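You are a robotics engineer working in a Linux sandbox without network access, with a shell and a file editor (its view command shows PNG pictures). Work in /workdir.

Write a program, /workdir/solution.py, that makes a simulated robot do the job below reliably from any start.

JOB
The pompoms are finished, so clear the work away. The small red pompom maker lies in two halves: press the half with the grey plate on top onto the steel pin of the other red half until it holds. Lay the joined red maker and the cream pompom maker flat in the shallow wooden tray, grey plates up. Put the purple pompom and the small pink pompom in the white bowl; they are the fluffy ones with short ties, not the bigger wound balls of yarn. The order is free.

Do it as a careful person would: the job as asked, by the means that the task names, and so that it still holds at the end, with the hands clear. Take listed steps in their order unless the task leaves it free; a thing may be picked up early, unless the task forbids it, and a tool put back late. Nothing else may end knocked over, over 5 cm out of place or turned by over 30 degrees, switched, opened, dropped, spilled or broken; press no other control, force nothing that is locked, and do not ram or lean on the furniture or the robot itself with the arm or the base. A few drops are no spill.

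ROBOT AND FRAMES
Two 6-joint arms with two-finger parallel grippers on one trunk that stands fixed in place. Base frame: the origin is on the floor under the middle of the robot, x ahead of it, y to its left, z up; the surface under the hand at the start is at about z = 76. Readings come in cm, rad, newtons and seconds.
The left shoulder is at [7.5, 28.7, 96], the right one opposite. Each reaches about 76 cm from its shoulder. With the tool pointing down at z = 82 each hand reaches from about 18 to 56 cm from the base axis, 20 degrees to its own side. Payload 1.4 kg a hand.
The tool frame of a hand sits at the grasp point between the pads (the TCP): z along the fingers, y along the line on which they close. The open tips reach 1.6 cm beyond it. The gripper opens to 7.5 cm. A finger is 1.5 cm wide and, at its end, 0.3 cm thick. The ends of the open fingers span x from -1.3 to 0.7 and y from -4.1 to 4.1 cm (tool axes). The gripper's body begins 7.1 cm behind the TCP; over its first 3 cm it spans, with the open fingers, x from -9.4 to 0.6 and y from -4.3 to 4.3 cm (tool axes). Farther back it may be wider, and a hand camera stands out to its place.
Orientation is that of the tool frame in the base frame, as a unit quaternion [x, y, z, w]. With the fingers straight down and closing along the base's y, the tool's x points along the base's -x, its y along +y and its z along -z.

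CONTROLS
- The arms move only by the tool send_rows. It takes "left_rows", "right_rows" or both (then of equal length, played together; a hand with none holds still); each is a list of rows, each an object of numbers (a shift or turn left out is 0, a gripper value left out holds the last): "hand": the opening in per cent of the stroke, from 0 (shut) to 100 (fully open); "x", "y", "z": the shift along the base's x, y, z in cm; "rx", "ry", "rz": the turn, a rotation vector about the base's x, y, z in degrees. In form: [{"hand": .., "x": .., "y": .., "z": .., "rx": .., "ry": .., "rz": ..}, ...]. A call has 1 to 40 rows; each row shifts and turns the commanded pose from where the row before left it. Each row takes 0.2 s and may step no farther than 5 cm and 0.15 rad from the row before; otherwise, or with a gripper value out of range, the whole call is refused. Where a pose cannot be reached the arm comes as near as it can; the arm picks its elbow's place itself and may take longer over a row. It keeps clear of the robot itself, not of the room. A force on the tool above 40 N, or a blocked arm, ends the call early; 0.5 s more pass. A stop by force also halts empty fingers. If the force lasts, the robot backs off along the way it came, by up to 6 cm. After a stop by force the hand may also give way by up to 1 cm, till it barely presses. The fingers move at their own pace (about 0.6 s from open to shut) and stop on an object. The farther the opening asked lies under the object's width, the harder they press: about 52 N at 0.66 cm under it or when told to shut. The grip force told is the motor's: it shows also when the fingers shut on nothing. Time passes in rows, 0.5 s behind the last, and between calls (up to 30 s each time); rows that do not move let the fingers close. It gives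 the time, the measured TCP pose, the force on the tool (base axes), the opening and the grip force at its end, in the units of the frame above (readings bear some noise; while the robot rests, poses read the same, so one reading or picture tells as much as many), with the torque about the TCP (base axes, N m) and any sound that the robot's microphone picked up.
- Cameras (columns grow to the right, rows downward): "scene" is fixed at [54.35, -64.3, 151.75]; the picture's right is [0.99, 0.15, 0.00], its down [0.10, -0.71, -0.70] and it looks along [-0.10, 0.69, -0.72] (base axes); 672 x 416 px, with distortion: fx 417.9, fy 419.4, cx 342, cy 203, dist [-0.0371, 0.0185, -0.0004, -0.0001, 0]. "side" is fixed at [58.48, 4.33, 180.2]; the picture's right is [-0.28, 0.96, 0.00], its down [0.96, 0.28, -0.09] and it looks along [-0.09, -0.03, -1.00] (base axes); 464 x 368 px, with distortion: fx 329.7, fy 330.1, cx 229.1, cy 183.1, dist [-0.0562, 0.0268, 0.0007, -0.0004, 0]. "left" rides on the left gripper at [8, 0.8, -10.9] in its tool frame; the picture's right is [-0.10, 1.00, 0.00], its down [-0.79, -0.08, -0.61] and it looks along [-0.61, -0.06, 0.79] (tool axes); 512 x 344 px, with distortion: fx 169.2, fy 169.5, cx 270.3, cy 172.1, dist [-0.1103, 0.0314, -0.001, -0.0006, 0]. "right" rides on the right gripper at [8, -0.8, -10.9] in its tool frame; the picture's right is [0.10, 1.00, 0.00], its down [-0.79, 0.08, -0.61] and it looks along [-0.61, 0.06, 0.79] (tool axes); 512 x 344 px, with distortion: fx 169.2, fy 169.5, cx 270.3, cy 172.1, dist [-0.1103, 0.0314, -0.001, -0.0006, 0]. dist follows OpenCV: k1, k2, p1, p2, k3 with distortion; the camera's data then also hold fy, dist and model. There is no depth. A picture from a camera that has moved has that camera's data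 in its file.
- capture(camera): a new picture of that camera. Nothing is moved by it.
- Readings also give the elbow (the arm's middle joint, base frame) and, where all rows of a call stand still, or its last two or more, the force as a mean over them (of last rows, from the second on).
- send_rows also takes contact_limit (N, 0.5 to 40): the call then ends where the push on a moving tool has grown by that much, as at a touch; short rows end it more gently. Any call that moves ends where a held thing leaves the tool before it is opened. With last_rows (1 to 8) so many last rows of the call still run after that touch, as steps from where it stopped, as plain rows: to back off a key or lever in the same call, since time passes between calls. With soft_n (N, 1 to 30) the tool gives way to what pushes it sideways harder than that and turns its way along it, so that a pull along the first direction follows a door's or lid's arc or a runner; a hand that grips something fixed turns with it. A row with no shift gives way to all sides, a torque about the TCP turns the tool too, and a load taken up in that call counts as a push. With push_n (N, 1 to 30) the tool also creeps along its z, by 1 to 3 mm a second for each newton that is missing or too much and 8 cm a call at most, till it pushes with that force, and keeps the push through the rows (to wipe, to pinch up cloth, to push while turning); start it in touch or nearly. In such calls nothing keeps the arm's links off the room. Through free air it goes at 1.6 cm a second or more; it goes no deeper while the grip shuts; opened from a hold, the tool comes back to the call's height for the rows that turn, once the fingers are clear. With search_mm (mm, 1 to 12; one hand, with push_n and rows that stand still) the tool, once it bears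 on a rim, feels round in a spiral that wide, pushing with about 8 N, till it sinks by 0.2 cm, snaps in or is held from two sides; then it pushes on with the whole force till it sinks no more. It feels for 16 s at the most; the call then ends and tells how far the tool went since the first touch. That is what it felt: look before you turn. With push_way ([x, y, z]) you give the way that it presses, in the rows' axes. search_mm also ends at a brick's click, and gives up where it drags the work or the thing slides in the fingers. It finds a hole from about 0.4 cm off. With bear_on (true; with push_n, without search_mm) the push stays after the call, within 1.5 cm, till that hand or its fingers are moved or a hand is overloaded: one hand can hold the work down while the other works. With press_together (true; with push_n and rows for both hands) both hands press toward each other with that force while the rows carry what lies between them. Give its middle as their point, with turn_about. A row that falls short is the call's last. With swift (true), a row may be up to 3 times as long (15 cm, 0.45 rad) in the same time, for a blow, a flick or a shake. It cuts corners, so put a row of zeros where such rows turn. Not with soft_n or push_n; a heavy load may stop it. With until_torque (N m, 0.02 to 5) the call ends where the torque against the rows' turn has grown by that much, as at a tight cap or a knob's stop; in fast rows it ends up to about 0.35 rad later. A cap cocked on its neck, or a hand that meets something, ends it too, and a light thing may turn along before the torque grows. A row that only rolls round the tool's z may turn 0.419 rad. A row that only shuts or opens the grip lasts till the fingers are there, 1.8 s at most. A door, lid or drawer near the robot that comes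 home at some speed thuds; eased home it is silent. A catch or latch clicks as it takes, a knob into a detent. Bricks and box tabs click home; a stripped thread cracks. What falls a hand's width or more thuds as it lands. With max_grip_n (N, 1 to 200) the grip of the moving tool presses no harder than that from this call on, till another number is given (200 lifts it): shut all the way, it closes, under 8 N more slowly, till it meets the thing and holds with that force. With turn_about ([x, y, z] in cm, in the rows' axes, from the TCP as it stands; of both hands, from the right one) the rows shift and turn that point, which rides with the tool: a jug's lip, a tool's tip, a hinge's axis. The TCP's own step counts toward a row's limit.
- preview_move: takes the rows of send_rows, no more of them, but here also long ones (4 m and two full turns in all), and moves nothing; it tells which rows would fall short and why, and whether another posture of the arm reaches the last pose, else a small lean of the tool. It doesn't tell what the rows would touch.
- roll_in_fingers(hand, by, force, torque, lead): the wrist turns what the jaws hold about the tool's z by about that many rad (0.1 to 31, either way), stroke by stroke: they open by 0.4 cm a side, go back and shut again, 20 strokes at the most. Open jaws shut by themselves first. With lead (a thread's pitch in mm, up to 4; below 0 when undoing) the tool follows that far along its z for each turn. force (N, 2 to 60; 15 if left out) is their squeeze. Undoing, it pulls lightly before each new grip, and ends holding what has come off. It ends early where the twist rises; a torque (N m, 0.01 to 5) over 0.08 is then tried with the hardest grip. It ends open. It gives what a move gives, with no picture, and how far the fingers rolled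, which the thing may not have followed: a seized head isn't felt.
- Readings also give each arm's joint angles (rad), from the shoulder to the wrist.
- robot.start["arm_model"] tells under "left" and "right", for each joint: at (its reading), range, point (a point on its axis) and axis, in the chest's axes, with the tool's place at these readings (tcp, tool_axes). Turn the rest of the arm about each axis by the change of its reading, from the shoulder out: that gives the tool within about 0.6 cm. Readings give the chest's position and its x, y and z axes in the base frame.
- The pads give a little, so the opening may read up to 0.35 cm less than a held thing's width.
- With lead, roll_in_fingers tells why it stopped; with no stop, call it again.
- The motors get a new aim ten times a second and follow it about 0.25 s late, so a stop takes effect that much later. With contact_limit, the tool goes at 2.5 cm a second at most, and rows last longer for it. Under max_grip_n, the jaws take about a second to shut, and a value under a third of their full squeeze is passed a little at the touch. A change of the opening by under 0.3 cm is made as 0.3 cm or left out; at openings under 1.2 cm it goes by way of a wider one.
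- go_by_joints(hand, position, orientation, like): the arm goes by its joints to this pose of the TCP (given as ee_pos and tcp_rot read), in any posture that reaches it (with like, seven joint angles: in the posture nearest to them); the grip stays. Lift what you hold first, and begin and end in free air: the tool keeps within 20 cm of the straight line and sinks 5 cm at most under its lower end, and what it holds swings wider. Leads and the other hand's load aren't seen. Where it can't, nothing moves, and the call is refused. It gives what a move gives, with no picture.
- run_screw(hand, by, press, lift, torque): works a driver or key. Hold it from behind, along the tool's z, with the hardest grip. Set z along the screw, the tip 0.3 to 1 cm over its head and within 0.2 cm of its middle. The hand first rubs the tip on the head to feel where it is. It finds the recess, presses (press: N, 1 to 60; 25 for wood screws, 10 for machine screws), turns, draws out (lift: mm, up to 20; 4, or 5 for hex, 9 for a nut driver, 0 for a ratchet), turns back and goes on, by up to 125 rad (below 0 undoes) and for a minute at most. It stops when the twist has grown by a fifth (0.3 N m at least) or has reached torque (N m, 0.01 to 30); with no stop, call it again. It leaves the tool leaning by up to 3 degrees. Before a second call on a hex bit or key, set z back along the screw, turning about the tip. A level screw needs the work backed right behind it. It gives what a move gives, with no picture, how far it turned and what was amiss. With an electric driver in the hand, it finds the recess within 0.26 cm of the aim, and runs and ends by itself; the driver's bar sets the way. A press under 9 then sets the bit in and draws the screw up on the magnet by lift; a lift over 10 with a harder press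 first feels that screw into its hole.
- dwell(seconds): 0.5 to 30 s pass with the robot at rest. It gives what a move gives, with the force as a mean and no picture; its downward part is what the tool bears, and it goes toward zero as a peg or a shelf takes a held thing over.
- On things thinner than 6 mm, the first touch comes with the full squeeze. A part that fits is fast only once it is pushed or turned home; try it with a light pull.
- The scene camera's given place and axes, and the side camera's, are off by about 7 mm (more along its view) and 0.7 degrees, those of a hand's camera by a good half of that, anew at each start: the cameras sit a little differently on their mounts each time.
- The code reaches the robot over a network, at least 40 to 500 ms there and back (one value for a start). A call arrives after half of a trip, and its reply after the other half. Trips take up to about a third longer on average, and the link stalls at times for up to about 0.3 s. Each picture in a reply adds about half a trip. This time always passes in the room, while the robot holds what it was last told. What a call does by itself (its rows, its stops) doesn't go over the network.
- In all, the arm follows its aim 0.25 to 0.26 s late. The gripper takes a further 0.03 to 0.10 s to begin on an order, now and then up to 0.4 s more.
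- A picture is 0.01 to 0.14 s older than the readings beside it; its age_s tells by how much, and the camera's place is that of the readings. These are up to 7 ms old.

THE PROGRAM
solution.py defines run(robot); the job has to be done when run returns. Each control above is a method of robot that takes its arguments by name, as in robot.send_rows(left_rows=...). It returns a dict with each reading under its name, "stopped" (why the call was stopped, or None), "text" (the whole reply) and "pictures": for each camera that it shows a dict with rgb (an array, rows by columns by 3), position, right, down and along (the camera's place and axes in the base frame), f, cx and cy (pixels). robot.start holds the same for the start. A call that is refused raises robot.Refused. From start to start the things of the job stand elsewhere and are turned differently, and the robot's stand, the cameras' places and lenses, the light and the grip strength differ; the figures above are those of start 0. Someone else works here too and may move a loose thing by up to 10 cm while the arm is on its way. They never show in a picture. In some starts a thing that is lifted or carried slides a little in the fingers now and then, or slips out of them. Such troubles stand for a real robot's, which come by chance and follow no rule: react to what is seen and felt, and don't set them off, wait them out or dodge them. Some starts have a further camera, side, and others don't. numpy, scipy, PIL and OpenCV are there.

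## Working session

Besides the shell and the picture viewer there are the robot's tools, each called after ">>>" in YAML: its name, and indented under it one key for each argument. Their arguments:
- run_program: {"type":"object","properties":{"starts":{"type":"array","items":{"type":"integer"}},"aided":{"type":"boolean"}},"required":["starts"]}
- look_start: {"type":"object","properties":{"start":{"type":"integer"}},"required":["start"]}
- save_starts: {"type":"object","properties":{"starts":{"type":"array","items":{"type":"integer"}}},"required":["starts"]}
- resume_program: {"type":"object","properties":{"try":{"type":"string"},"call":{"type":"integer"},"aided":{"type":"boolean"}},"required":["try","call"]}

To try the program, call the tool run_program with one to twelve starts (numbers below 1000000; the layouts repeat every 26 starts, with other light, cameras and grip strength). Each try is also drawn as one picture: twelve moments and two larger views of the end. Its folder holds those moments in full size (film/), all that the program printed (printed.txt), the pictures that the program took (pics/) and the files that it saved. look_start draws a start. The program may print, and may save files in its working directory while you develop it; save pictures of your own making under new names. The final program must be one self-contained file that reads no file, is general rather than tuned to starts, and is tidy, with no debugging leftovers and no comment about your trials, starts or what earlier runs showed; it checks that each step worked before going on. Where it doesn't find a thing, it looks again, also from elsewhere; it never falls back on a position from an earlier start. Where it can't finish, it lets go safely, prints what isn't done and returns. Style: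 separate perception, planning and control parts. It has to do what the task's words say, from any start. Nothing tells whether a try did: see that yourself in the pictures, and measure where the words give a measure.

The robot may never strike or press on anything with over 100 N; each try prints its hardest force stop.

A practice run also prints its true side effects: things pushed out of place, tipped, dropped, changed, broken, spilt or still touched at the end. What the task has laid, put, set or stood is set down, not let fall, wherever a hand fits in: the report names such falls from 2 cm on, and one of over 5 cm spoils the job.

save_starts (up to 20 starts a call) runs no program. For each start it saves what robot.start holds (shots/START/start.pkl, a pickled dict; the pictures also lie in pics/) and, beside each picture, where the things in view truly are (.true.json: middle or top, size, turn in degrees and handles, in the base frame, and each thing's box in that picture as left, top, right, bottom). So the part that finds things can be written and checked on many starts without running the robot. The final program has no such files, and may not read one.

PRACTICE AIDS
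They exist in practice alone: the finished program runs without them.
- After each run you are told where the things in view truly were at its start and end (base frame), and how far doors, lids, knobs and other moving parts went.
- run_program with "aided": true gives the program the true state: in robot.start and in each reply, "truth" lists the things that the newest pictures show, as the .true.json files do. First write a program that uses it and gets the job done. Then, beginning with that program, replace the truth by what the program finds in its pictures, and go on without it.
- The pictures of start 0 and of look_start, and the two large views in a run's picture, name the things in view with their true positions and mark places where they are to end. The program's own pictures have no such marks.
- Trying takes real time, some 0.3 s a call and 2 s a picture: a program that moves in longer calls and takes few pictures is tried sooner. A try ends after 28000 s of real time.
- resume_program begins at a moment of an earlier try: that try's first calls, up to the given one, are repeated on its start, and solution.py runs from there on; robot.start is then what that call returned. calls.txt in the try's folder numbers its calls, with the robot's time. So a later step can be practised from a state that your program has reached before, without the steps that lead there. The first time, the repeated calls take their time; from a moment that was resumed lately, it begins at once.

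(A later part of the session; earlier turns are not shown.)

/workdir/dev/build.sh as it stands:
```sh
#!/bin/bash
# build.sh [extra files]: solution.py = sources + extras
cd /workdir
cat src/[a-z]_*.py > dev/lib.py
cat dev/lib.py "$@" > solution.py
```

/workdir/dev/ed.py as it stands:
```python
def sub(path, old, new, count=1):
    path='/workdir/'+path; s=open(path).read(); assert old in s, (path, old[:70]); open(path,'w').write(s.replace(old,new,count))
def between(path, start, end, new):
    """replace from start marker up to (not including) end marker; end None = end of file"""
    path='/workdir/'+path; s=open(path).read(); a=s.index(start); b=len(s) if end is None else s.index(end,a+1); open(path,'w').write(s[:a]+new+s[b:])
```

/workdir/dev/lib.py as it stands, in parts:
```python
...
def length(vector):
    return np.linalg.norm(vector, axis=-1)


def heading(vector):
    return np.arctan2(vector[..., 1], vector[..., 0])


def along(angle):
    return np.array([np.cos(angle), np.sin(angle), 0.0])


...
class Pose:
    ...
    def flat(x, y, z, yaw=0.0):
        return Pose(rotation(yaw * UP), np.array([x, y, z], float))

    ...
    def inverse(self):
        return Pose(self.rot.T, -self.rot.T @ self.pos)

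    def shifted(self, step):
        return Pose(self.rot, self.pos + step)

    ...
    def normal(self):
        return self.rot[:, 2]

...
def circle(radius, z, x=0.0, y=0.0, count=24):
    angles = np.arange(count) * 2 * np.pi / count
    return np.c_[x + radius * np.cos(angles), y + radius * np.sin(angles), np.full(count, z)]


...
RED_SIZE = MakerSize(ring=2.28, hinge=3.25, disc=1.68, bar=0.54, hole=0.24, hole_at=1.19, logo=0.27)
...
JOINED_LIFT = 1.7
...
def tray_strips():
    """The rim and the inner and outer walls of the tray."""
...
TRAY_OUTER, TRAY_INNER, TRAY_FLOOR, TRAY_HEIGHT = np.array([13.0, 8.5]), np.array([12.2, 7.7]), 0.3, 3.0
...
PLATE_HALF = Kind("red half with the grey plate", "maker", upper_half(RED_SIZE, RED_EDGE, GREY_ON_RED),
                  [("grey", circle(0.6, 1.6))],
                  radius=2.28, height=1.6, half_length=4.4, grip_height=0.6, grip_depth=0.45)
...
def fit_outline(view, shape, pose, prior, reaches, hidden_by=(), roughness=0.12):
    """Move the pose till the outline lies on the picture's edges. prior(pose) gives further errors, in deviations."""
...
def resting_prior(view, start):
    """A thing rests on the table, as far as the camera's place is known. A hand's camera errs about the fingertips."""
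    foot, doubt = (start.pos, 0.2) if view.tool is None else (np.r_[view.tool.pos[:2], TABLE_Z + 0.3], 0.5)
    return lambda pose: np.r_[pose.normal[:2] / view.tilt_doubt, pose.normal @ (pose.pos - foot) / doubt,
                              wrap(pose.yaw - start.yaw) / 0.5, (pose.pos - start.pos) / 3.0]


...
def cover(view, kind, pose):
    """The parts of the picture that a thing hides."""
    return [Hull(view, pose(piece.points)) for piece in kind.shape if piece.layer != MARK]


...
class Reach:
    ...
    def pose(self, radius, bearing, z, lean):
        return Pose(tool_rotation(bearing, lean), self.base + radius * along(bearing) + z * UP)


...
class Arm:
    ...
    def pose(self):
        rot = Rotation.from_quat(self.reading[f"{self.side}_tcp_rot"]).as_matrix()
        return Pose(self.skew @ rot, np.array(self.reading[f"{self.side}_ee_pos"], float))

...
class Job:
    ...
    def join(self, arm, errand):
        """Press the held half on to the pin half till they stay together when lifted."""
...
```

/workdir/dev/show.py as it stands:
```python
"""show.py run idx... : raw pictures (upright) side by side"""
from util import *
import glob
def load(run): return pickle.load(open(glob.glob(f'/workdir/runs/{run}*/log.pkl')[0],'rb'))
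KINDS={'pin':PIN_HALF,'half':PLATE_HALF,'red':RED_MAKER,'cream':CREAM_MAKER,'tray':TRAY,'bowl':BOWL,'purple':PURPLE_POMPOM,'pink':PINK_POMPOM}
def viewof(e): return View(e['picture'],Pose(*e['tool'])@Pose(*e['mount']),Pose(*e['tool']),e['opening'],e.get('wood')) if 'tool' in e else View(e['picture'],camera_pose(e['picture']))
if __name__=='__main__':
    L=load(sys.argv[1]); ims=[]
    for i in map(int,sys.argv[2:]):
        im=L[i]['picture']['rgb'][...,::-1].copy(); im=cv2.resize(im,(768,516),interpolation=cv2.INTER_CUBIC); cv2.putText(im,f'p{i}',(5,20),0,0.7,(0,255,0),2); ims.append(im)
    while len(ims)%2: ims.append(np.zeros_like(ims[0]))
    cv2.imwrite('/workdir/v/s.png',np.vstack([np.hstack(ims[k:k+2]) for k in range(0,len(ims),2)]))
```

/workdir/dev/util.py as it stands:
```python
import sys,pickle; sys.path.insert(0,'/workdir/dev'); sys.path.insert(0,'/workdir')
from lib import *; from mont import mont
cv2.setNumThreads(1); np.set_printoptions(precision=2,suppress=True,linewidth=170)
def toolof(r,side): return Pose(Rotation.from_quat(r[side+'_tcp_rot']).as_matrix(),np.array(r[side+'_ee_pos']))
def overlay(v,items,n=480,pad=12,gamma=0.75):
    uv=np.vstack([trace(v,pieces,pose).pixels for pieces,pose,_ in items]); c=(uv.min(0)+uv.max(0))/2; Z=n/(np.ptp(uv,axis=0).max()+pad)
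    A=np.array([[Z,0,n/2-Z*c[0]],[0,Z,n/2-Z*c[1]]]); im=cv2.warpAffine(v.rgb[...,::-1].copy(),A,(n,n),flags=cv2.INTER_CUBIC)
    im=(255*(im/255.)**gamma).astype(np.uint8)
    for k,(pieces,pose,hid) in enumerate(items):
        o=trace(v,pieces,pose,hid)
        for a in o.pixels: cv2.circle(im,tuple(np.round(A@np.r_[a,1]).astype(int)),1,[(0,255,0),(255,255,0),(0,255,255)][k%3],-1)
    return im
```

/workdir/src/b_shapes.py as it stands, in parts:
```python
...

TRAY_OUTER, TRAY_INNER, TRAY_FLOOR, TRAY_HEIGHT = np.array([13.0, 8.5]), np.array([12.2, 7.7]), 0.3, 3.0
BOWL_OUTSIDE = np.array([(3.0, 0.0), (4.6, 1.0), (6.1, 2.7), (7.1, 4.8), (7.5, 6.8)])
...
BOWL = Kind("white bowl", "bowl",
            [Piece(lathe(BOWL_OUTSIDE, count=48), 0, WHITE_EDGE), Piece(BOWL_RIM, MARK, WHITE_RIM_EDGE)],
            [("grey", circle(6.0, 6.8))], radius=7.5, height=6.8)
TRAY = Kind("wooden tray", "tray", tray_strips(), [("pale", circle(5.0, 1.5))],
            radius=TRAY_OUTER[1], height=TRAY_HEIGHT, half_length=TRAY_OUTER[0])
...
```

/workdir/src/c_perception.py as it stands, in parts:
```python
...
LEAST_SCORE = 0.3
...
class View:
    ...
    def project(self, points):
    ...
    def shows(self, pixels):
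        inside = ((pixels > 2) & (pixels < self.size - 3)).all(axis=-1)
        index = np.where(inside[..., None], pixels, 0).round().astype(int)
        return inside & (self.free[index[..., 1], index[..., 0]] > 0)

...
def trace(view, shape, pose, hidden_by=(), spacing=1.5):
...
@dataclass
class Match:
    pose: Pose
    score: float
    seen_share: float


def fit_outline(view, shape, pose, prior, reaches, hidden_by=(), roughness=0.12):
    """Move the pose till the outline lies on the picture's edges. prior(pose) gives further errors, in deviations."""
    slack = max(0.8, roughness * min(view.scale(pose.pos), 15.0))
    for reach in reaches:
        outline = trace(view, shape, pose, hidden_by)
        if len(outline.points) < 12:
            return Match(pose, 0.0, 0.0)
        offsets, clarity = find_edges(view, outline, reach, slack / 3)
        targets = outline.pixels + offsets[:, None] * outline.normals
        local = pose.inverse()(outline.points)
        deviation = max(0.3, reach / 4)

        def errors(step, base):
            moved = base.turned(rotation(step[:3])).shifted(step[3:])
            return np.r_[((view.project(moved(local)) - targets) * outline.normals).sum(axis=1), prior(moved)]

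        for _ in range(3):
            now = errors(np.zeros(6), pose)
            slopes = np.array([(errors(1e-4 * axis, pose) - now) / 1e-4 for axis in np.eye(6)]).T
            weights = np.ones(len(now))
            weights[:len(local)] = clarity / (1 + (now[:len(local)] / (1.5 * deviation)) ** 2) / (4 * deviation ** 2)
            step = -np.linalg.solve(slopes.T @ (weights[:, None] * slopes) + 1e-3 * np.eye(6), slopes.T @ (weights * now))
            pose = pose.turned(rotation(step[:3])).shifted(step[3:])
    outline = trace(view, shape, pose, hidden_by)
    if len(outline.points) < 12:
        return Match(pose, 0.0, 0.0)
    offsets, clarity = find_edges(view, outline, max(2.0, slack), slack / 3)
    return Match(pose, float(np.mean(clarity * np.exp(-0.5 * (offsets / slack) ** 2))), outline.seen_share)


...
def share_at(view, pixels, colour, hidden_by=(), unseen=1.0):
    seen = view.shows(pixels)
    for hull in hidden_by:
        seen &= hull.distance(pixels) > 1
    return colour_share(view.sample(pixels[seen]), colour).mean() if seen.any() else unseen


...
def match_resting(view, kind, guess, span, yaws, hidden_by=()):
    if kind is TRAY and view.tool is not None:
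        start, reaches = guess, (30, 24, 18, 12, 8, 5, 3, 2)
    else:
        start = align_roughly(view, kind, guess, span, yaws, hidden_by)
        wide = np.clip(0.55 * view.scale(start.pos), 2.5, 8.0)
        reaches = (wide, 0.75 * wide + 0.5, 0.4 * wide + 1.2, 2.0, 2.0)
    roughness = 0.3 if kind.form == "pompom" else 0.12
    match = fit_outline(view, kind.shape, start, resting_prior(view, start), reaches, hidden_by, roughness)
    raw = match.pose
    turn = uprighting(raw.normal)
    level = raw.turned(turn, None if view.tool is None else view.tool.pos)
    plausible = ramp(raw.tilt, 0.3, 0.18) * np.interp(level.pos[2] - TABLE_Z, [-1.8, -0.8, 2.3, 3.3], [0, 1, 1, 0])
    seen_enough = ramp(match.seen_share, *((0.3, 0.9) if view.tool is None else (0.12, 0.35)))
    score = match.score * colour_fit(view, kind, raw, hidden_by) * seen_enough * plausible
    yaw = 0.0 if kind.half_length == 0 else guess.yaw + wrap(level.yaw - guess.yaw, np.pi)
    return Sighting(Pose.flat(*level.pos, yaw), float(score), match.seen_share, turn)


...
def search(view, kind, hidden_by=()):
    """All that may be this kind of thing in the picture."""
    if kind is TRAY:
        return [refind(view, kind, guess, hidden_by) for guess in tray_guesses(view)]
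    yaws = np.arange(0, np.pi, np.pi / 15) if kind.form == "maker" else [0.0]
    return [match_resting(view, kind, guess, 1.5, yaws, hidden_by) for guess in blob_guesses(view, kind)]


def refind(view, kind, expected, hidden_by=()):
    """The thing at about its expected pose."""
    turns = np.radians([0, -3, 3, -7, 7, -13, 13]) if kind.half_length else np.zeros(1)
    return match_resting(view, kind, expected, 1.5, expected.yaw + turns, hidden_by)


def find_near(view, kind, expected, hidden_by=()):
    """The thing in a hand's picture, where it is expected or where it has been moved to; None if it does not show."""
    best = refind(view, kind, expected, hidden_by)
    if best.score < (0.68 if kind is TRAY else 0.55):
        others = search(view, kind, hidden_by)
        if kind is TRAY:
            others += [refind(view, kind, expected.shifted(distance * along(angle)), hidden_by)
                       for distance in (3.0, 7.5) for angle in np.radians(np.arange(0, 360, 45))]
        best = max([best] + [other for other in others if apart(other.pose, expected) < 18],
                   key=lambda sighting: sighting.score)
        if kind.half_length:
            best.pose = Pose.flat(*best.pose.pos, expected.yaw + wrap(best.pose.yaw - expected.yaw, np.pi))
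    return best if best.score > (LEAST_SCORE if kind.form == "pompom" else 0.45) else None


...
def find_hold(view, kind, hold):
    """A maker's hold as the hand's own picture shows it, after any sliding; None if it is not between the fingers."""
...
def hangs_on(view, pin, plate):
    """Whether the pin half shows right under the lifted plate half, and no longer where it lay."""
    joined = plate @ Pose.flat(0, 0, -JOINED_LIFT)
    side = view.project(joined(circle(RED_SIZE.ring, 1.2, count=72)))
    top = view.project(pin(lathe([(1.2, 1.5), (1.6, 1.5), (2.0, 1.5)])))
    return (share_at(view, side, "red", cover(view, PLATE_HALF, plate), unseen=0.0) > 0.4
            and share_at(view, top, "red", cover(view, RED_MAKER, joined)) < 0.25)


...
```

View /workdir/v/s.png

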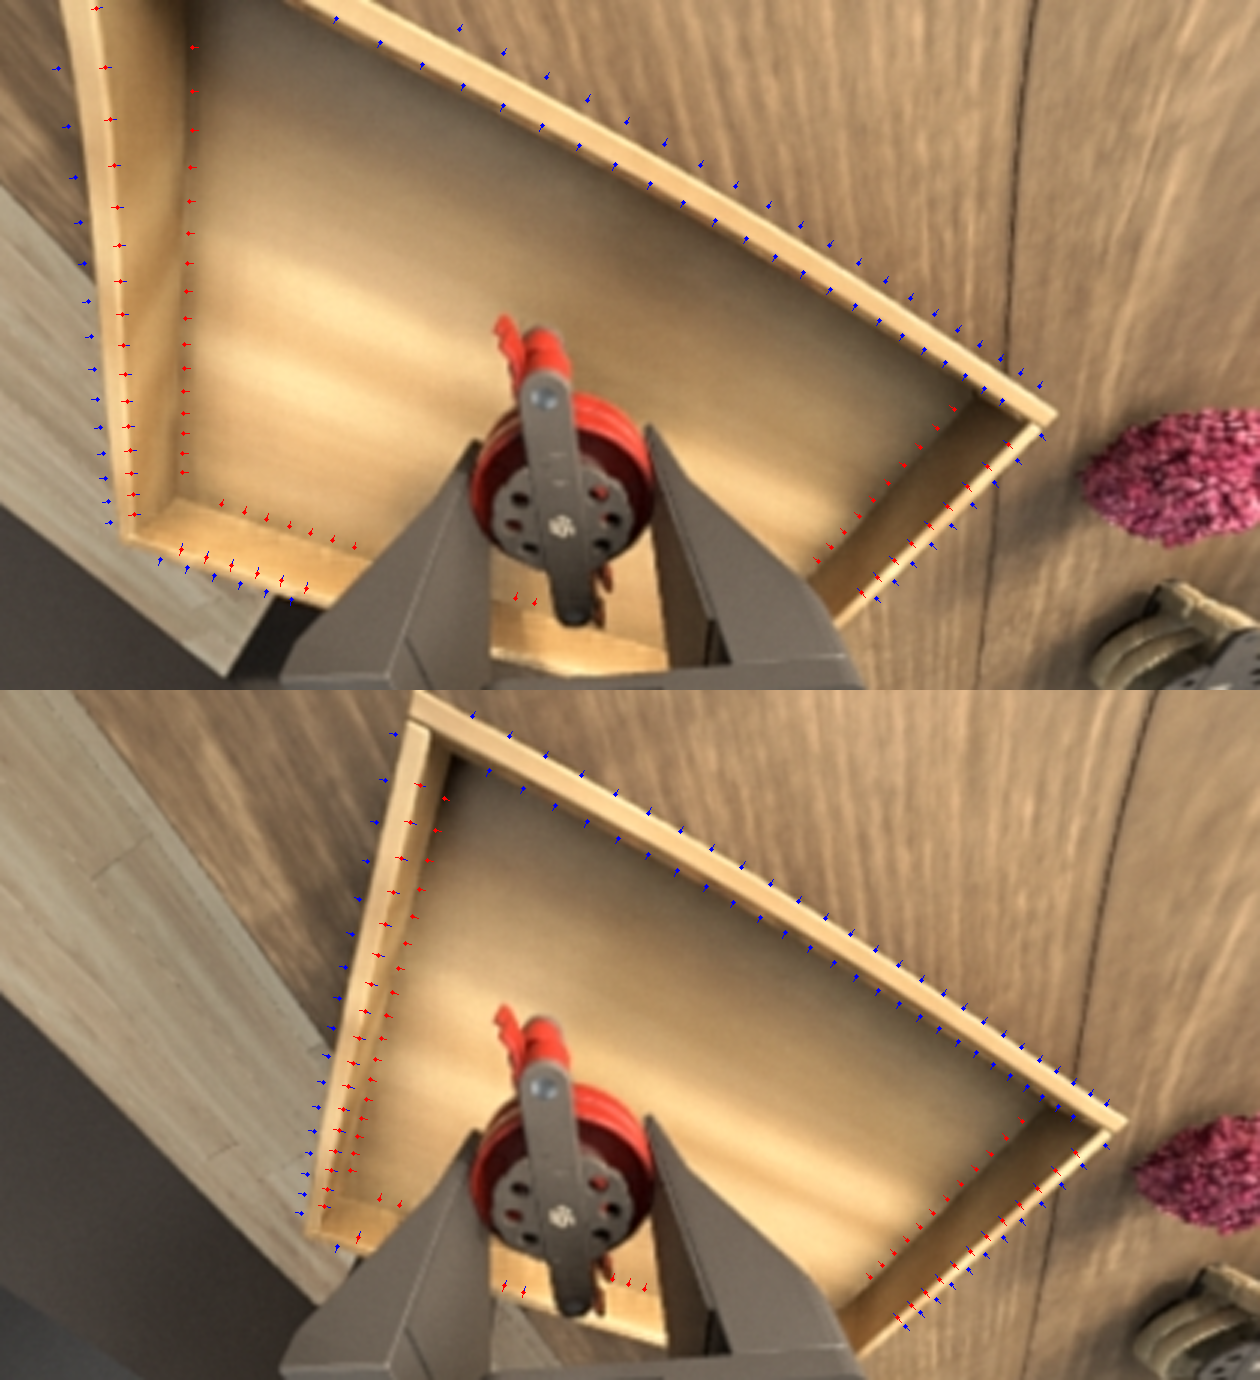

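```bash
cd /workdir/dev && cat > t16.py <<'EOF'
from show import *
import lib
L=load('010')
for wall,floor,h in [(.8,.3,3),(.6,.3,3),(.5,.3,3),(.4,.3,3),(.5,.4,3),(.6,.4,3),(.5,.3,2.8),(.5,.3,3.2)]:
    lib.TRAY_INNER=TRAY_OUTER-wall; lib.TRAY_FLOOR=floor; lib.TRAY_HEIGHT=h; S=lib.tray_strips(); out=[]
    for i in (17,18,19,21,28,30,62):
        e=L[i]; v=viewof(e); t=e['truth']['tray']; ex=Pose.flat(*t['centre'][:2],76,np.radians(t['yaw']))
        hid=cover(v,KINDS[e['load']],v.tool@Pose(*e['hold']).inverse()) if e['load'] else []
        out.append(fit_outline(v,S,ex,resting_prior(v,ex),(30,24,18,12,8,5,3,2),hid,0.08).score)
    print(wall,floor,h,np.array(out),np.mean(out).round(3))
EOF
python3 t16.py
```

```text
0.8 0.3 3 [0.6  0.56 0.62 0.66 0.71 0.7  0.63] 0.64
0.6 0.3 3 [0.78 0.75 0.81 0.82 0.84 0.83 0.92] 0.821
0.5 0.3 3 [0.72 0.72 0.77 0.74 0.86 0.74 0.89] 0.779
0.4 0.3 3 [0.58 0.51 0.56 0.59 0.78 0.58 0.7 ] 0.614
0.5 0.4 3 [0.75 0.75 0.8  0.76 0.89 0.75 0.9 ] 0.8
0.6 0.4 3 [0.8  0.78 0.83 0.84 0.87 0.84 0.95] 0.844
0.5 0.3 2.8 [0.77 0.74 0.81 0.78 0.88 0.76 0.91] 0.808
0.5 0.3 3.2 [0.71 0.67 0.75 0.72 0.75 0.73 0.84] 0.737
```

```bash
cd /workdir/dev && python3 - <<'EOF'
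from ed import *
sub('src/b_shapes.py',"np.array([12.2, 7.7]), 0.3, 3.0","np.array([12.4, 7.9]), 0.4, 3.0")
P='src/c_perception.py'
sub(P,'''class Match:
    pose: Pose
    score: float
    seen_share: float
''','''class Match:
    """How well an outline lies on the picture's edges, on the whole and in its weakest fifth."""
    pose: Pose
    score: float = 0.0
    weakest: float = 0.0
    seen_share: float = 0.0
''')
sub(P,"return Match(pose, 0.0, 0.0)","return Match(pose)",2)
sub(P,'''    return Match(pose, float(np.mean(clarity * np.exp(-0.5 * (offsets / slack) ** 2))), outline.seen_share)
''','''    hits = (clarity * np.exp(-0.5 * (offsets / slack) ** 2))[np.argsort(heading(outline.points - pose.pos))]
    fifths = np.convolve(np.tile(hits, 2), np.ones(len(hits) // 5), "valid") / (len(hits) // 5)
    return Match(pose, float(hits.mean()), float(fifths.min()), outline.seen_share)
''')
sub(P,'''    if kind is TRAY and view.tool is not None:
        start, reaches = guess, (30, 24, 18, 12, 8, 5, 3, 2)
''','''    fills_picture = kind in (TRAY, BOWL) and view.tool is not None
    if fills_picture:
        start, reaches = guess, (30, 24, 18, 12, 8, 5, 3, 2)
''')
sub(P,'''    yaw = 0.0 if kind.half_length == 0''','''    if fills_picture:
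        score *= np.interp(match.weakest, [0.0, 0.35], [0.4, 1.0])
    yaw = 0.0 if kind.half_length == 0''')
sub(P,'''    if best.score < (0.68 if kind is TRAY else 0.55):
        others = search(view, kind, hidden_by)
        if kind is TRAY:
            others += [refind(view, kind, expected.shifted(distance * along(angle)), hidden_by)
                       for distance in (3.0, 7.5) for angle in np.radians(np.arange(0, 360, 45))]
''','''    if best.score < (0.7 if kind in (TRAY, BOWL) else 0.55):
        others = search(view, kind, hidden_by)
        if kind in (TRAY, BOWL):
            others += [refind(view, kind, expected.shifted(distance * along(angle)), hidden_by)
                       for distance in (3.0, 7.5) for angle in np.radians(np.arange(0, 360, 45))]
''')
EOF
./build.sh dev/trace.py
cat > t17.py <<'EOF'
"""capture test for big things: t17.py run kind idx..."""
from show import *
import time
L=load(sys.argv[1]); kind=KINDS[sys.argv[2]]; rng=np.random.default_rng(0)
for i in map(int,sys.argv[3:]):
    e=L[i]; v=viewof(e); t=e['truth'].get(sys.argv[2]); c=np.array(t.get('centre',t.get('top'))); yaw=np.radians(t['yaw']) if kind.half_length else 0
    hid=cover(v,KINDS[e['load']],v.tool@Pose(*e['hold']).inverse()) if e['load'] else []; out=[]; t0=time.time()
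    for d in (0,1.5,1.5,3,5,10,10):
        ex=Pose.flat(*(c+d*along(rng.uniform(0,7)))[:2],76,yaw+rng.normal()*0.05*(kind.half_length>0)); r=refind(v,kind,ex,hid); s=find_near(v,kind,ex,hid)
        out.append(f'{r.score:.2f}>'+('NONE' if s is None else f'{s.score:.2f}/{length((s.pose.pos-c)[:2]):.1f}'))
    print(i,' '.join(out),round(time.time()-t0,1))
EOF
python3 t17.py 010 tray 17 18 19 21 28 30 62 & python3 t17.py 010 bowl 35 37 50 51 58 59 63 > /tmp/b.txt; wait; cat /tmp/b.txt
```

```text
17 0.85>0.85/0.3 0.86>0.86/0.3 0.85>0.85/0.3 0.84>0.84/0.3 0.16>0.86/0.3 0.09>0.86/0.3 0.08>0.84/0.3 4.0
18 0.83>0.83/0.6 0.83>0.83/0.6 0.84>0.84/0.6 0.24>0.84/0.6 0.72>0.72/0.9 0.06>0.83/0.6 0.20>0.83/0.6 3.9
19 0.86>0.86/0.2 0.85>0.85/0.2 0.86>0.86/0.2 0.85>0.85/0.2 0.15>0.86/0.2 0.12>0.86/0.2 0.03>0.86/0.2 4.0
21 0.84>0.84/0.4 0.85>0.85/0.4 0.85>0.85/0.4 0.84>0.84/0.4 0.51>0.85/0.4 0.07>0.84/0.4 0.30>0.87/0.4 3.9
28 0.91>0.91/0.7 0.91>0.91/0.7 0.73>0.73/1.0 0.46>0.92/0.7 0.92>0.92/0.7 0.13>0.54/3.7 0.56>0.92/0.7 4.0
30 0.85>0.85/0.5 0.85>0.85/0.5 0.85>0.85/0.5 0.85>0.85/0.5 0.14>0.86/0.5 0.31>0.84/0.5 0.09>0.86/0.5 4.0
62 0.97>0.97/0.1 0.97>0.97/0.1 0.96>0.96/0.1 0.96>0.96/0.1 0.19>0.97/0.1 0.10>0.97/0.1 0.07>0.97/0.1 3.9
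35 0.00>0.71/7.5 0.00>0.71/7.5 0.00>0.71/7.5 0.03>0.71/7.5 0.00>0.71/7.5 0.44>0.77/11.7 0.23>0.75/6.8 3.3
37 0.00>NONE 0.00>NONE 0.00>NONE 0.00>NONE 0.00>NONE 0.00>NONE 0.03>NONE 3.1
50 0.80>0.80/0.4 0.80>0.80/0.4 0.78>0.78/0.4 0.83>0.83/0.4 0.22>0.77/0.4 0.07>0.77/0.4 0.00>0.77/0.4 1.4
51 0.90>0.90/0.5 0.91>0.91/0.5 0.90>0.90/0.5 0.90>0.90/0.5 0.90>0.90/0.5 0.28>0.90/0.5 0.01>0.90/0.5 1.5
58 0.88>0.88/0.4 0.88>0.88/0.4 0.89>0.89/0.4 0.86>0.86/0.4 0.02>0.89/0.4 0.07>0.88/0.4 0.00>0.88/0.4 2.0
59 0.91>0.91/0.3 0.91>0.91/0.3 0.90>0.90/0.3 0.91>0.91/0.3 0.91>0.91/0.3 0.12>0.91/0.3 0.02>0.91/0.3 1.4
63 0.92>0.92/0.4 0.92>0.92/0.4 0.92>0.92/0.4 0.92>0.92/0.4 0.92>0.92/0.4 0.25>0.92/0.4 0.08>0.92/0.4 1.4
```

```bash
cd /workdir/dev && python3 - <<'EOF'
from ed import *
P='src/c_perception.py'
sub(P,"if best.score < (0.7 if kind in (TRAY, BOWL) else 0.55):","if best.score < (0.78 if kind in (TRAY, BOWL) else 0.55):")
sub(P,'''best.score > (LEAST_SCORE if kind.form == "pompom" else 0.45) else None''','''best.score > {"pompom": LEAST_SCORE, "maker": 0.45}.get(kind.form, 0.55) else None''')
EOF
./build.sh dev/trace.py
cat > t18.py <<'EOF'
from show import *
ims=[]
for run,i in (('010',8),('009',12),('009',13),('009',6)):
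    L=load(run); e=L[i]; v=viewof(e); hold=Pose(*e['hold']); hold=find_hold(v,PLATE_HALF,hold); plate=v.tool@hold.inverse(); j=plate@Pose.flat(0,0,-JOINED_LIFT)
    hid=cover(v,PLATE_HALF,plate); print(run,i,[round(float(share_at(v,v.project(j(circle(2.28,z,count=72))),'red',hid,unseen=-1)),2) for z in (0.8,1.0,1.2,1.4)])
    c=v.project(plate.pos); Z=6; x0,y0=(c-[55,55]).astype(int); im=cv2.resize(v.rgb[y0:y0+110,x0:x0+110,::-1].copy(),None,fx=Z,fy=Z,interpolation=cv2.INTER_CUBIC)
    px=v.project(j(circle(2.28,1.2,count=72))); ok=v.shows(px)
    for h in hid: ok&=h.distance(px)>1
    for a in px[ok]: cv2.circle(im,tuple(np.round((a-[x0,y0]+.5)*Z).astype(int)),2,(0,255,0),-1)
    ims.append(im)
cv2.imwrite('/workdir/v/s.png',np.vstack([np.hstack(ims[:2]),np.hstack(ims[2:])]))
EOF
python3 t18.py
```

```text
010 8 [0.03, 0.09, 0.46, 0.79]
009 12 [0.16, 0.31, 0.65, 0.95]
009 13 [0.1, 0.21, 0.65, 0.95]
009 6 [0.01, 0.0, 0.0, 0.0]
```

View /workdir/v/s.png

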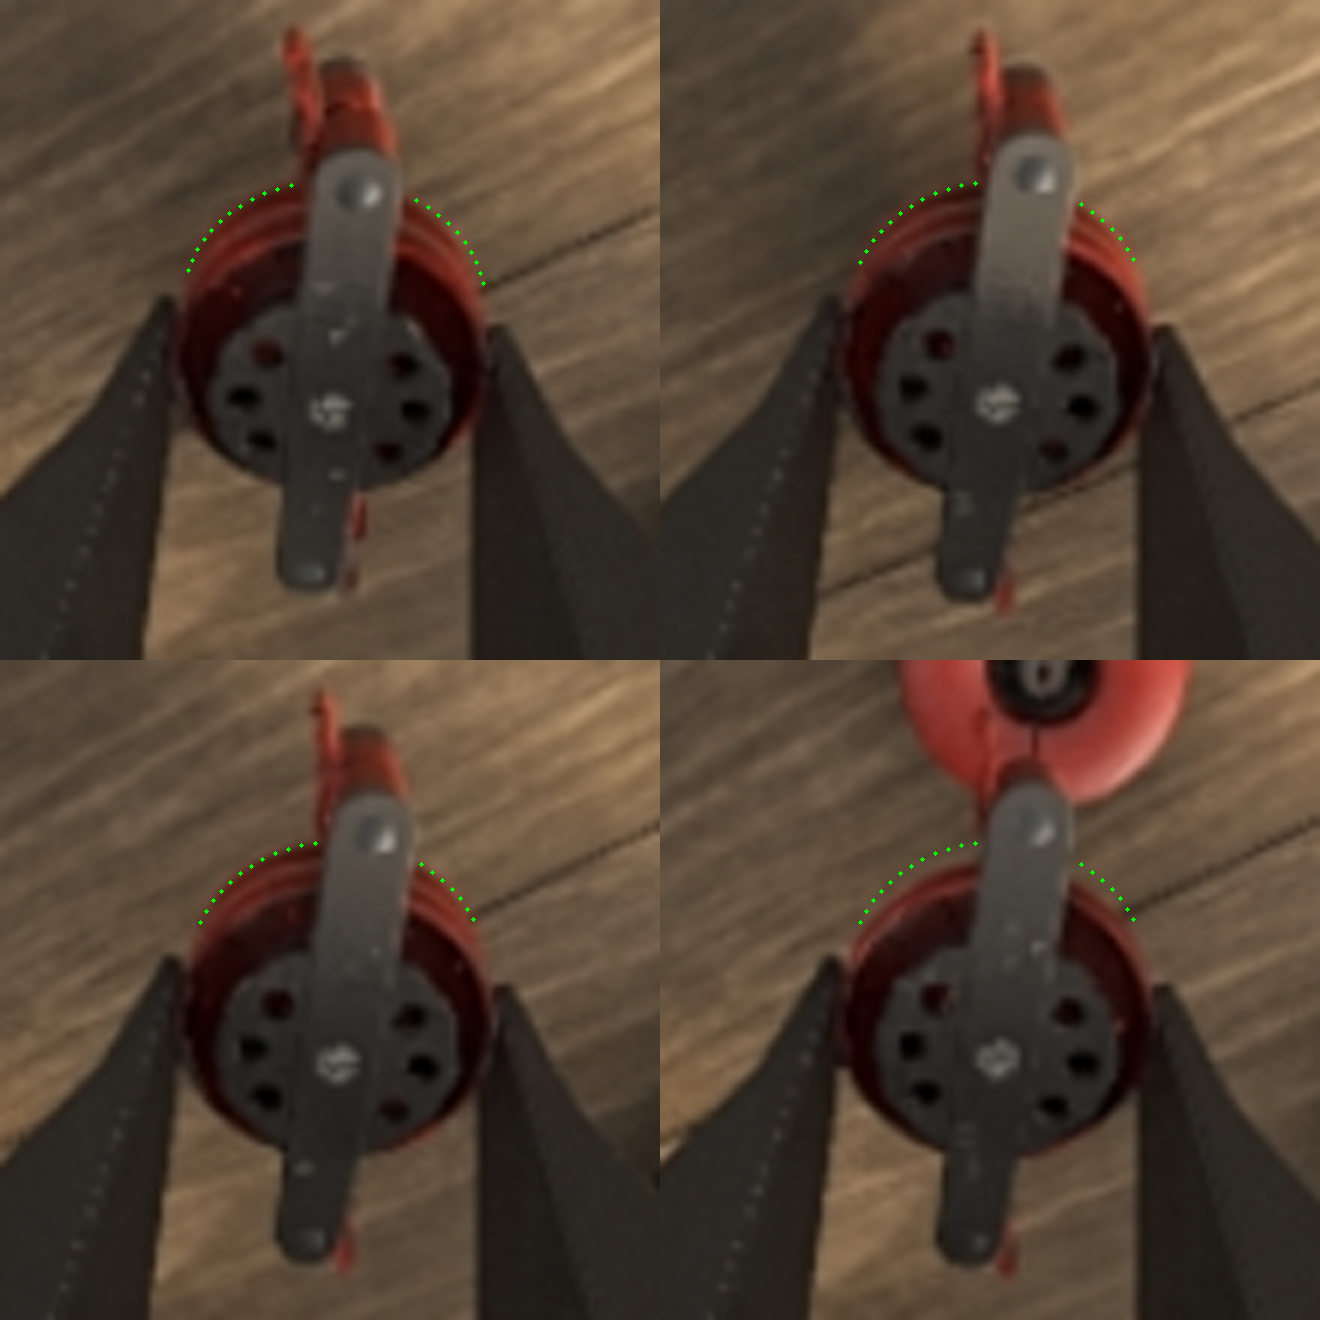

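```bash
cd /workdir/dev && python3 - <<'EOF'
from ed import *
P='src/c_perception.py'
sub(P,"circle(RED_SIZE.ring, 1.2, count=72)","circle(RED_SIZE.ring, 1.4, count=72)")
sub(P,'''cover(view, PLATE_HALF, plate), unseen=0.0) > 0.4''','''cover(view, PLATE_HALF, plate)) > 0.25''')
sub('dev/trace.py',"circle(RED_SIZE.ring, 1.2, count=72)","circle(RED_SIZE.ring, 1.4, count=72)")
EOF
./build.sh dev/trace.py
```

```text
(no output)
```

>>> run_program:
  starts: [0,1,2,4]
  aided: true

```text
start 0: the program ran to its end; ended at 706 s after 524 calls; force stops 0; side effects: none; picture: runs/011_start0/film.png
truly, at the start (base frame, cm): pompom maker middle [51.8, -3.1, 76.8], turned 114.0 degrees; wooden tray top [41.0, 17.2, 76.3], turned 95.0 degrees; pompom middle [70.9, -5.2, 78.6]; bowl top [68.4, -25.9, 76.8], turned 67.0 degrees; pompom middle [58.3, 15.0, 78.0]; pompom maker half middle [46.0, -17.0, 76.8], turned -90.0 degrees; wooden tray middle [41.0, 17.2, 77.5], turned 95.0 degrees; red first upper arch middle [45.3, -17.4, 76.5], turned to 0.0 degrees (shut 0.0, open 180.0); red second upper arch middle [46.7, -16.7, 76.5], turned to 0.0 degrees (shut 0.0, open 180.0); red second lower arch middle [51.3, -3.7, 77.1], turned to 0.0 degrees (shut 0.0, open 180.0); red first lower arch middle [52.3, -2.5, 77.1], turned to 0.0 degrees (shut 0.0, open 180.0); cream first upper arch middle [60.9, 0.7, 78.1], turned to 0.0 degrees (shut 0.0, open 180.0); pompom maker half middle [62.0, 1.0, 78.5], turned -90.0 degrees; cream first lower arch middle [60.9, 0.7, 77.2], turned to 0.0 degrees (shut 0.0, open 180.0); cream second upper arch middle [63.1, 1.3, 78.1], turned to 0.0 degrees (shut 0.0, open 180.0); pompom tie middle [63.0, 12.3, 76.4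]
truly, at the end (base frame, cm): wooden tray top [41.0, 17.2, 76.3], turned 95.0 degrees; pompom middle [69.8, -25.9, 79.7]; bowl top [68.4, -25.9, 76.8], turned 67.0 degrees; pompom middle [64.4, -26.4, 80.3]; cream first upper arch middle [40.3, 22.6, 78.5], turned to 0.0 degrees (shut 0.0, open 180.0); pompom maker half middle [41.4, 22.7, 78.9], turned -105.0 degrees; cream first lower arch middle [40.3, 22.6, 77.6], turned to 0.0 degrees (shut 0.0, open 180.0); cream second upper arch middle [42.6, 22.7, 78.5], turned to 0.0 degrees (shut 0.0, open 180.0); cream second lower arch middle [42.6, 22.7, 77.6], turned to 0.0 degrees (shut 0.0, open 180.0); wooden tray middle [41.0, 17.2, 77.5], turned 95.0 degrees; orange first upper arch middle [59.9, 45.4, 78.1], turned to 0.0 degrees (shut 0.0, open 180.0); orange first lower arch middle [59.9, 45.4, 77.2], turned to 0.0 degrees (shut 0.0, open 180.0); pompom maker half middle [38.7, 11.2, 78.9], turned 109.0 degrees; red first upper arch middle [39.2, 11.7, 78.6], turned to 0.0 degrees (shut 0.0, open 180.0); pompom maker half middle [61.5, 45.5, 78.5], turned -98.0 degrees; red first lower arch middle [39.1, 11.8, 77.5], turned to 0.0 degrees (shut 0.0, open 180.0)
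truly, parts that move: red first upper arch turns from 0 (shut) to 180 (open) degrees: 0 at the start, 0 to 0 on the way, 0 at the end; red second upper arch turns from 0 (shut) to 180 (open) degrees: 0 at the start, 0 to 0 on the way, 0 at the end; red second lower arch turns from 0 (shut) to 180 (open) degrees: 0 at the start, 0 to 0 on the way, 0 at the end; red first lower arch turns from 0 (shut) to 180 (open) degrees: 0 at the start, 0 to 0 on the way, 0 at the end; cream first upper arch turns from 0 (shut) to 180 (open) degrees: 0 at the start, 0 to 0 on the way, 0 at the end; cream first lower arch turns from 0 (shut) to 180 (open) degrees: 0 at the start, 0 to 0 on the way, 0 at the end; cream second upper arch turns from 0 (shut) to 180 (open) degrees: 0 at the start, 0 to 0 on the way, 0 at the end; orange first upper arch turns from 0 (shut) to 180 (open) degrees: 0 at the start, 0 to 0 on the way, 0 at the end
Looking again: there is no good way to put the red half with the grey plate down.
Looking again: there is no good way to put the red half with the grey plate down.
Looking again: there is no good way to put the red half with the grey plate down.
Done: both makers lie in the tray and both pompoms in the bowl.
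calls 524 pictures 90 time 705.7 cpu 64

start 1: the program ran to its end; ended at 613 s after 367 calls; force stops 0; side effects: none; picture: runs/011_start1/film.png
truly, at the start (base frame, cm): pompom maker middle [39.1, -7.9, 76.8], turned 98.0 degrees; wooden tray top [38.1, 19.8, 76.3], turned -79.0 degrees; pompom middle [70.9, -10.2, 78.6]; bowl top [66.3, -27.4, 76.8], turned -7.0 degrees; pompom middle [58.3, 10.0, 78.0]; wooden tray middle [38.1, 19.8, 77.5], turned -79.0 degrees; red second lower arch middle [38.5, -8.3, 77.1], turned to 0.0 degrees (shut 0.0, open 180.0); red first lower arch middle [39.7, -7.5, 77.1], turned to 0.0 degrees (shut 0.0, open 180.0); red first upper arch middle [45.3, -22.4, 76.5], turned to 0.0 degrees (shut 0.0, open 180.0); pompom maker half middle [46.0, -22.0, 76.8], turned -90.0 degrees; red second upper arch middle [46.7, -21.7, 76.5], turned to 0.0 degrees (shut 0.0, open 180.0)
truly, at the end (base frame, cm): wooden tray top [38.1, 19.8, 76.3], turned -79.0 degrees; pompom maker middle [39.5, 13.7, 77.2], turned -140.0 degrees; pompom middle [67.8, -27.4, 79.6]; bowl top [66.3, -27.4, 76.8], turned -7.0 degrees; pompom middle [62.7, -27.3, 79.8]; pompom maker half middle [37.2, 25.8, 78.9], turned -109.0 degrees; red first upper arch middle [36.5, 25.7, 78.6], turned to 0.0 degrees (shut 0.0, open 180.0); red second upper arch middle [38.0, 25.9, 78.6], turned to 0.0 degrees (shut 0.0, open 180.0); red second lower arch middle [36.5, 25.6, 77.5], turned to 0.0 degrees (shut 0.0, open 180.0); red first lower arch middle [38.0, 26.0, 77.5], turned to 0.0 degrees (shut 0.0, open 180.0); wooden tray middle [38.1, 19.8, 77.5], turned -79.0 degrees; cream first upper arch middle [38.6, 14.4, 78.5], turned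 to 0.0 degrees (shut 0.0, open 180.0); pompom maker half middle [39.5, 13.7, 78.9], turned -140.0 degrees; cream first lower arch middle [38.6, 14.4, 77.6], turned to 0.0 degrees (shut 0.0, open 180.0); cream second upper arch middle [40.5, 13.1, 78.5], turned to 0.0 degrees (shut 0.0, open 180.0); orange first upper arch middle [59.9, 40.4, 78.1], turned to 0.0 degrees (shut 0.0, open 180.0)
truly, parts that move: red second lower arch turns from 0 (shut) to 180 (open) degrees: 0 at the start, 0 to 0 on the way, 0 at the end; red first lower arch turns from 0 (shut) to 180 (open) degrees: 0 at the start, 0 to 0 on the way, 0 at the end; red first upper arch turns from 0 (shut) to 180 (open) degrees: 0 at the start, 0 to 0 on the way, 0 at the end; red second upper arch turns from 0 (shut) to 180 (open) degrees: 0 at the start, 0 to 0 on the way, 0 at the end; orange first upper arch turns from 0 (shut) to 180 (open) degrees: 0 at the start, 0 to 0 on the way, 0 at the end; orange first lower arch turns from 0 (shut) to 180 (open) degrees: 0 at the start, 0 to 0 on the way, 0 at the end; orange second upper arch turns from 0 (shut) to 180 (open) degrees: -0 at the start, -0 to -0 on the way, -0 at the end; orange second lower arch turns from 0 (shut) to 180 (open) degrees: -0 at the start, -0 to -0 on the way, -0 at the end
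Looking again: the pink pompom is not where it was seen.
Looking again: the pink pompom is not where it was seen.
Looking again: the pink pompom has not come along.
Done: both makers lie in the tray and both pompoms in the bowl.
calls 367 pictures 68 time 612.9 cpu 53

start 2: the program ran to its end; ended at 367 s after 258 calls; force stops 0; side effects: maker tray was pushed out of place; picture: runs/011_start2/film.png
truly, at the start (base frame, cm): pompom maker middle [32.4, -11.5, 76.8], turned -81.0 degrees; wooden tray top [32.1, 7.7, 76.3], turned -10.0 degrees; pompom middle [60.9, -10.2, 78.6]; bowl top [57.4, -28.2, 76.8], turned 143.0 degrees; pompom middle [48.3, 10.0, 78.0]; wooden tray middle [32.1, 7.7, 77.5], turned -10.0 degrees; red first lower arch middle [31.8, -12.0, 77.1], turned to 0.0 degrees (shut 0.0, open 180.0); pompom maker half middle [36.0, -22.0, 76.8], turned -90.0 degrees; red second lower arch middle [33.0, -11.1, 77.1], turned to 0.0 degrees (shut 0.0, open 180.0); red first upper arch middle [35.3, -22.4, 76.5], turned to 0.0 degrees (shut 0.0, open 180.0); red second upper arch middle [36.7, -21.7, 76.5], turned to 0.0 degrees (shut 0.0, open 180.0); cream first upper arch middle [50.9, -4.3, 78.1], turned to 0.0 degrees (shut 0.0, open 180.0); pompom maker half middle [52.0, -4.0, 78.5], turned -90.0 degrees; cream first lower arch middle [50.9, -4.3, 77.2], turned to 0.0 degrees (shut 0.0, open 180.0); pompom tie middle [53.0, 7.3, 76.4]; cream second upper arch middle [53.1, -3.7, 78.1], turned to 0.0 degrees (shut 0.0, open 180.0)
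truly, at the end (base frame, cm): pompom maker middle [33.1, 2.2, 77.2], turned 97.0 degrees; wooden tray top [39.9, -0.5, 76.3], turned -46.0 degrees; pompom middle [59.4, -27.7, 79.8]; bowl top [57.4, -28.2, 76.8], turned 143.0 degrees; pompom middle [54.0, -27.9, 80.0]; orange first upper arch middle [49.9, 40.4, 78.1], turned to 0.0 degrees (shut 0.0, open 180.0); orange first lower arch middle [49.9, 40.4, 77.2], turned to 0.0 degrees (shut 0.0, open 180.0); pompom maker half middle [51.5, 40.5, 78.5], turned -98.0 degrees; comb middle [47.5, 58.0, 76.2], turned -82.0 degrees; pompom maker middle [51.5, 40.5, 76.8], turned -98.0 degrees; orange second upper arch middle [53.1, 40.6, 78.1], turned to -0.0 degrees (shut 0.0, open 180.0); orange second lower arch middle [53.1, 40.6, 77.2], turned to -0.0 degrees (shut 0.0, open 180.0); index card middle [47.5, -65.5, 76.1], turned -87.0 degrees; loose yarn middle [60.7, -52.1, 77.3]; cereal bowl middle [57.4, -28.2, 79.4], turned 143.0 degrees
truly, parts that move: red first lower arch turns from 0 (shut) to 180 (open) degrees: 0 at the start, 0 to 0 on the way, 0 at the end; red second lower arch turns from 0 (shut) to 180 (open) degrees: 0 at the start, 0 to 0 on the way, 0 at the end; red first upper arch turns from 0 (shut) to 180 (open) degrees: 0 at the start, 0 to 0 on the way, 0 at the end; red second upper arch turns from 0 (shut) to 180 (open) degrees: 0 at the start, 0 to 0 on the way, 0 at the end; cream first upper arch turns from 0 (shut) to 180 (open) degrees: 0 at the start, 0 to 0 on the way, 0 at the end; cream first lower arch turns from 0 (shut) to 180 (open) degrees: 0 at the start, 0 to 0 on the way, 0 at the end; cream second upper arch turns from 0 (shut) to 180 (open) degrees: 0 at the start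, 0 to 0 on the way, 0 at the end; orange first upper arch turns from 0 (shut) to 180 (open) degrees: 0 at the start, 0 to 0 on the way, 0 at the end
Done: both makers lie in the tray and both pompoms in the bowl.
calls 258 pictures 42 time 366.5 cpu 36

start 4: the program ran to its end; ended at 450 s after 332 calls; force stops 0; side effects: none; picture: runs/011_start4/film.png
truly, at the start (base frame, cm): pompom maker middle [46.6, -2.3, 76.8], turned 54.0 degrees; wooden tray top [32.1, 37.0, 76.3], turned 116.0 degrees; pompom middle [65.9, -0.2, 78.6]; bowl top [60.0, -22.1, 76.8], turned 24.0 degrees; pompom middle [53.3, 20.0, 78.0]; wooden tray middle [32.1, 37.0, 77.5], turned 116.0 degrees; red second lower arch middle [45.8, -2.2, 77.1], turned to 0.0 degrees (shut 0.0, open 180.0); red first lower arch middle [47.4, -2.4, 77.1], turned to 0.0 degrees (shut 0.0, open 180.0); cream first upper arch middle [55.9, 5.7, 78.1], turned to 0.0 degrees (shut 0.0, open 180.0); pompom maker half middle [57.0, 6.0, 78.5], turned -90.0 degrees; index card middle [52.5, -55.5, 76.1], turned -87.0 degrees; cream first lower arch middle [55.9, 5.7, 77.2], turned to 0.0 degrees (shut 0.0, open 180.0); pompom tie middle [58.0, 17.3, 76.4]; cream second upper arch middle [58.1, 6.3, 78.1], turned to 0.0 degrees (shut 0.0, open 180.0); pompom maker half middle [41.0, -12.0, 76.8], turned -90.0 degrees; cream second lower arch middle [58.1, 6.3, 77.2], turned to 0.0 degrees (shut 0.0, open 180.0)
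truly, at the end (base frame, cm): wooden tray top [32.9, 37.2, 76.3], turned 116.0 degrees; pompom middle [59.8, -22.2, 79.4]; bowl top [60.0, -22.1, 76.8], turned 24.0 degrees; pompom middle [55.4, -22.7, 81.9]; pompom maker half middle [29.9, 42.5, 78.9], turned -33.0 degrees; red second upper arch middle [30.0, 43.3, 78.6], turned to 0.0 degrees (shut 0.0, open 180.0); red first upper arch middle [29.9, 41.8, 78.6], turned to 0.0 degrees (shut 0.0, open 180.0); red second lower arch middle [29.8, 41.8, 77.5], turned to 0.0 degrees (shut 0.0, open 180.0); wooden tray middle [32.9, 37.2, 77.5], turned 116.0 degrees; cream second upper arch middle [36.2, 33.0, 78.5], turned to 0.0 degrees (shut 0.0, open 180.0); pompom maker half middle [36.5, 31.9, 78.9], turned -3.0 degrees; cream second lower arch middle [36.2, 33.0, 77.6], turned to 0.0 degrees (shut 0.0, open 180.0); cream first upper arch middle [36.8, 30.8, 78.5], turned to 0.0 degrees (shut 0.0, open 180.0); cream first lower arch middle [36.8, 30.8, 77.6], turned to 0.0 degrees (shut 0.0, open 180.0); index card middle [52.5, -55.5, 76.1], turned -87.0 degrees; orange first upper arch middle [54.9, 50.4, 78.1], turned to 0.0 degrees (shut 0.0, open 180.0)
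truly, parts that move: red second lower arch turns from 0 (shut) to 180 (open) degrees: 0 at the start, 0 to 0 on the way, 0 at the end; red first lower arch turns from 0 (shut) to 180 (open) degrees: 0 at the start, 0 to 0 on the way, 0 at the end; cream first upper arch turns from 0 (shut) to 180 (open) degrees: 0 at the start, 0 to 0 on the way, 0 at the end; cream first lower arch turns from 0 (shut) to 180 (open) degrees: 0 at the start, 0 to 0 on the way, 0 at the end; cream second upper arch turns from 0 (shut) to 180 (open) degrees: 0 at the start, 0 to 0 on the way, 0 at the end; cream second lower arch turns from 0 (shut) to 180 (open) degrees: 0 at the start, 0 to 0 on the way, 0 at the end; orange first upper arch turns from 0 (shut) to 180 (open) degrees: 0 at the start, 0 to 0 on the way, 0 at the end; orange first lower arch turns from 0 (shut) to 180 (open) degrees: 0 at the start, 0 to 0 on the way, 0 at the end
Done: both makers lie in the tray and both pompoms in the bowl.
calls 332 pictures 57 time 450.4 cpu 50
```

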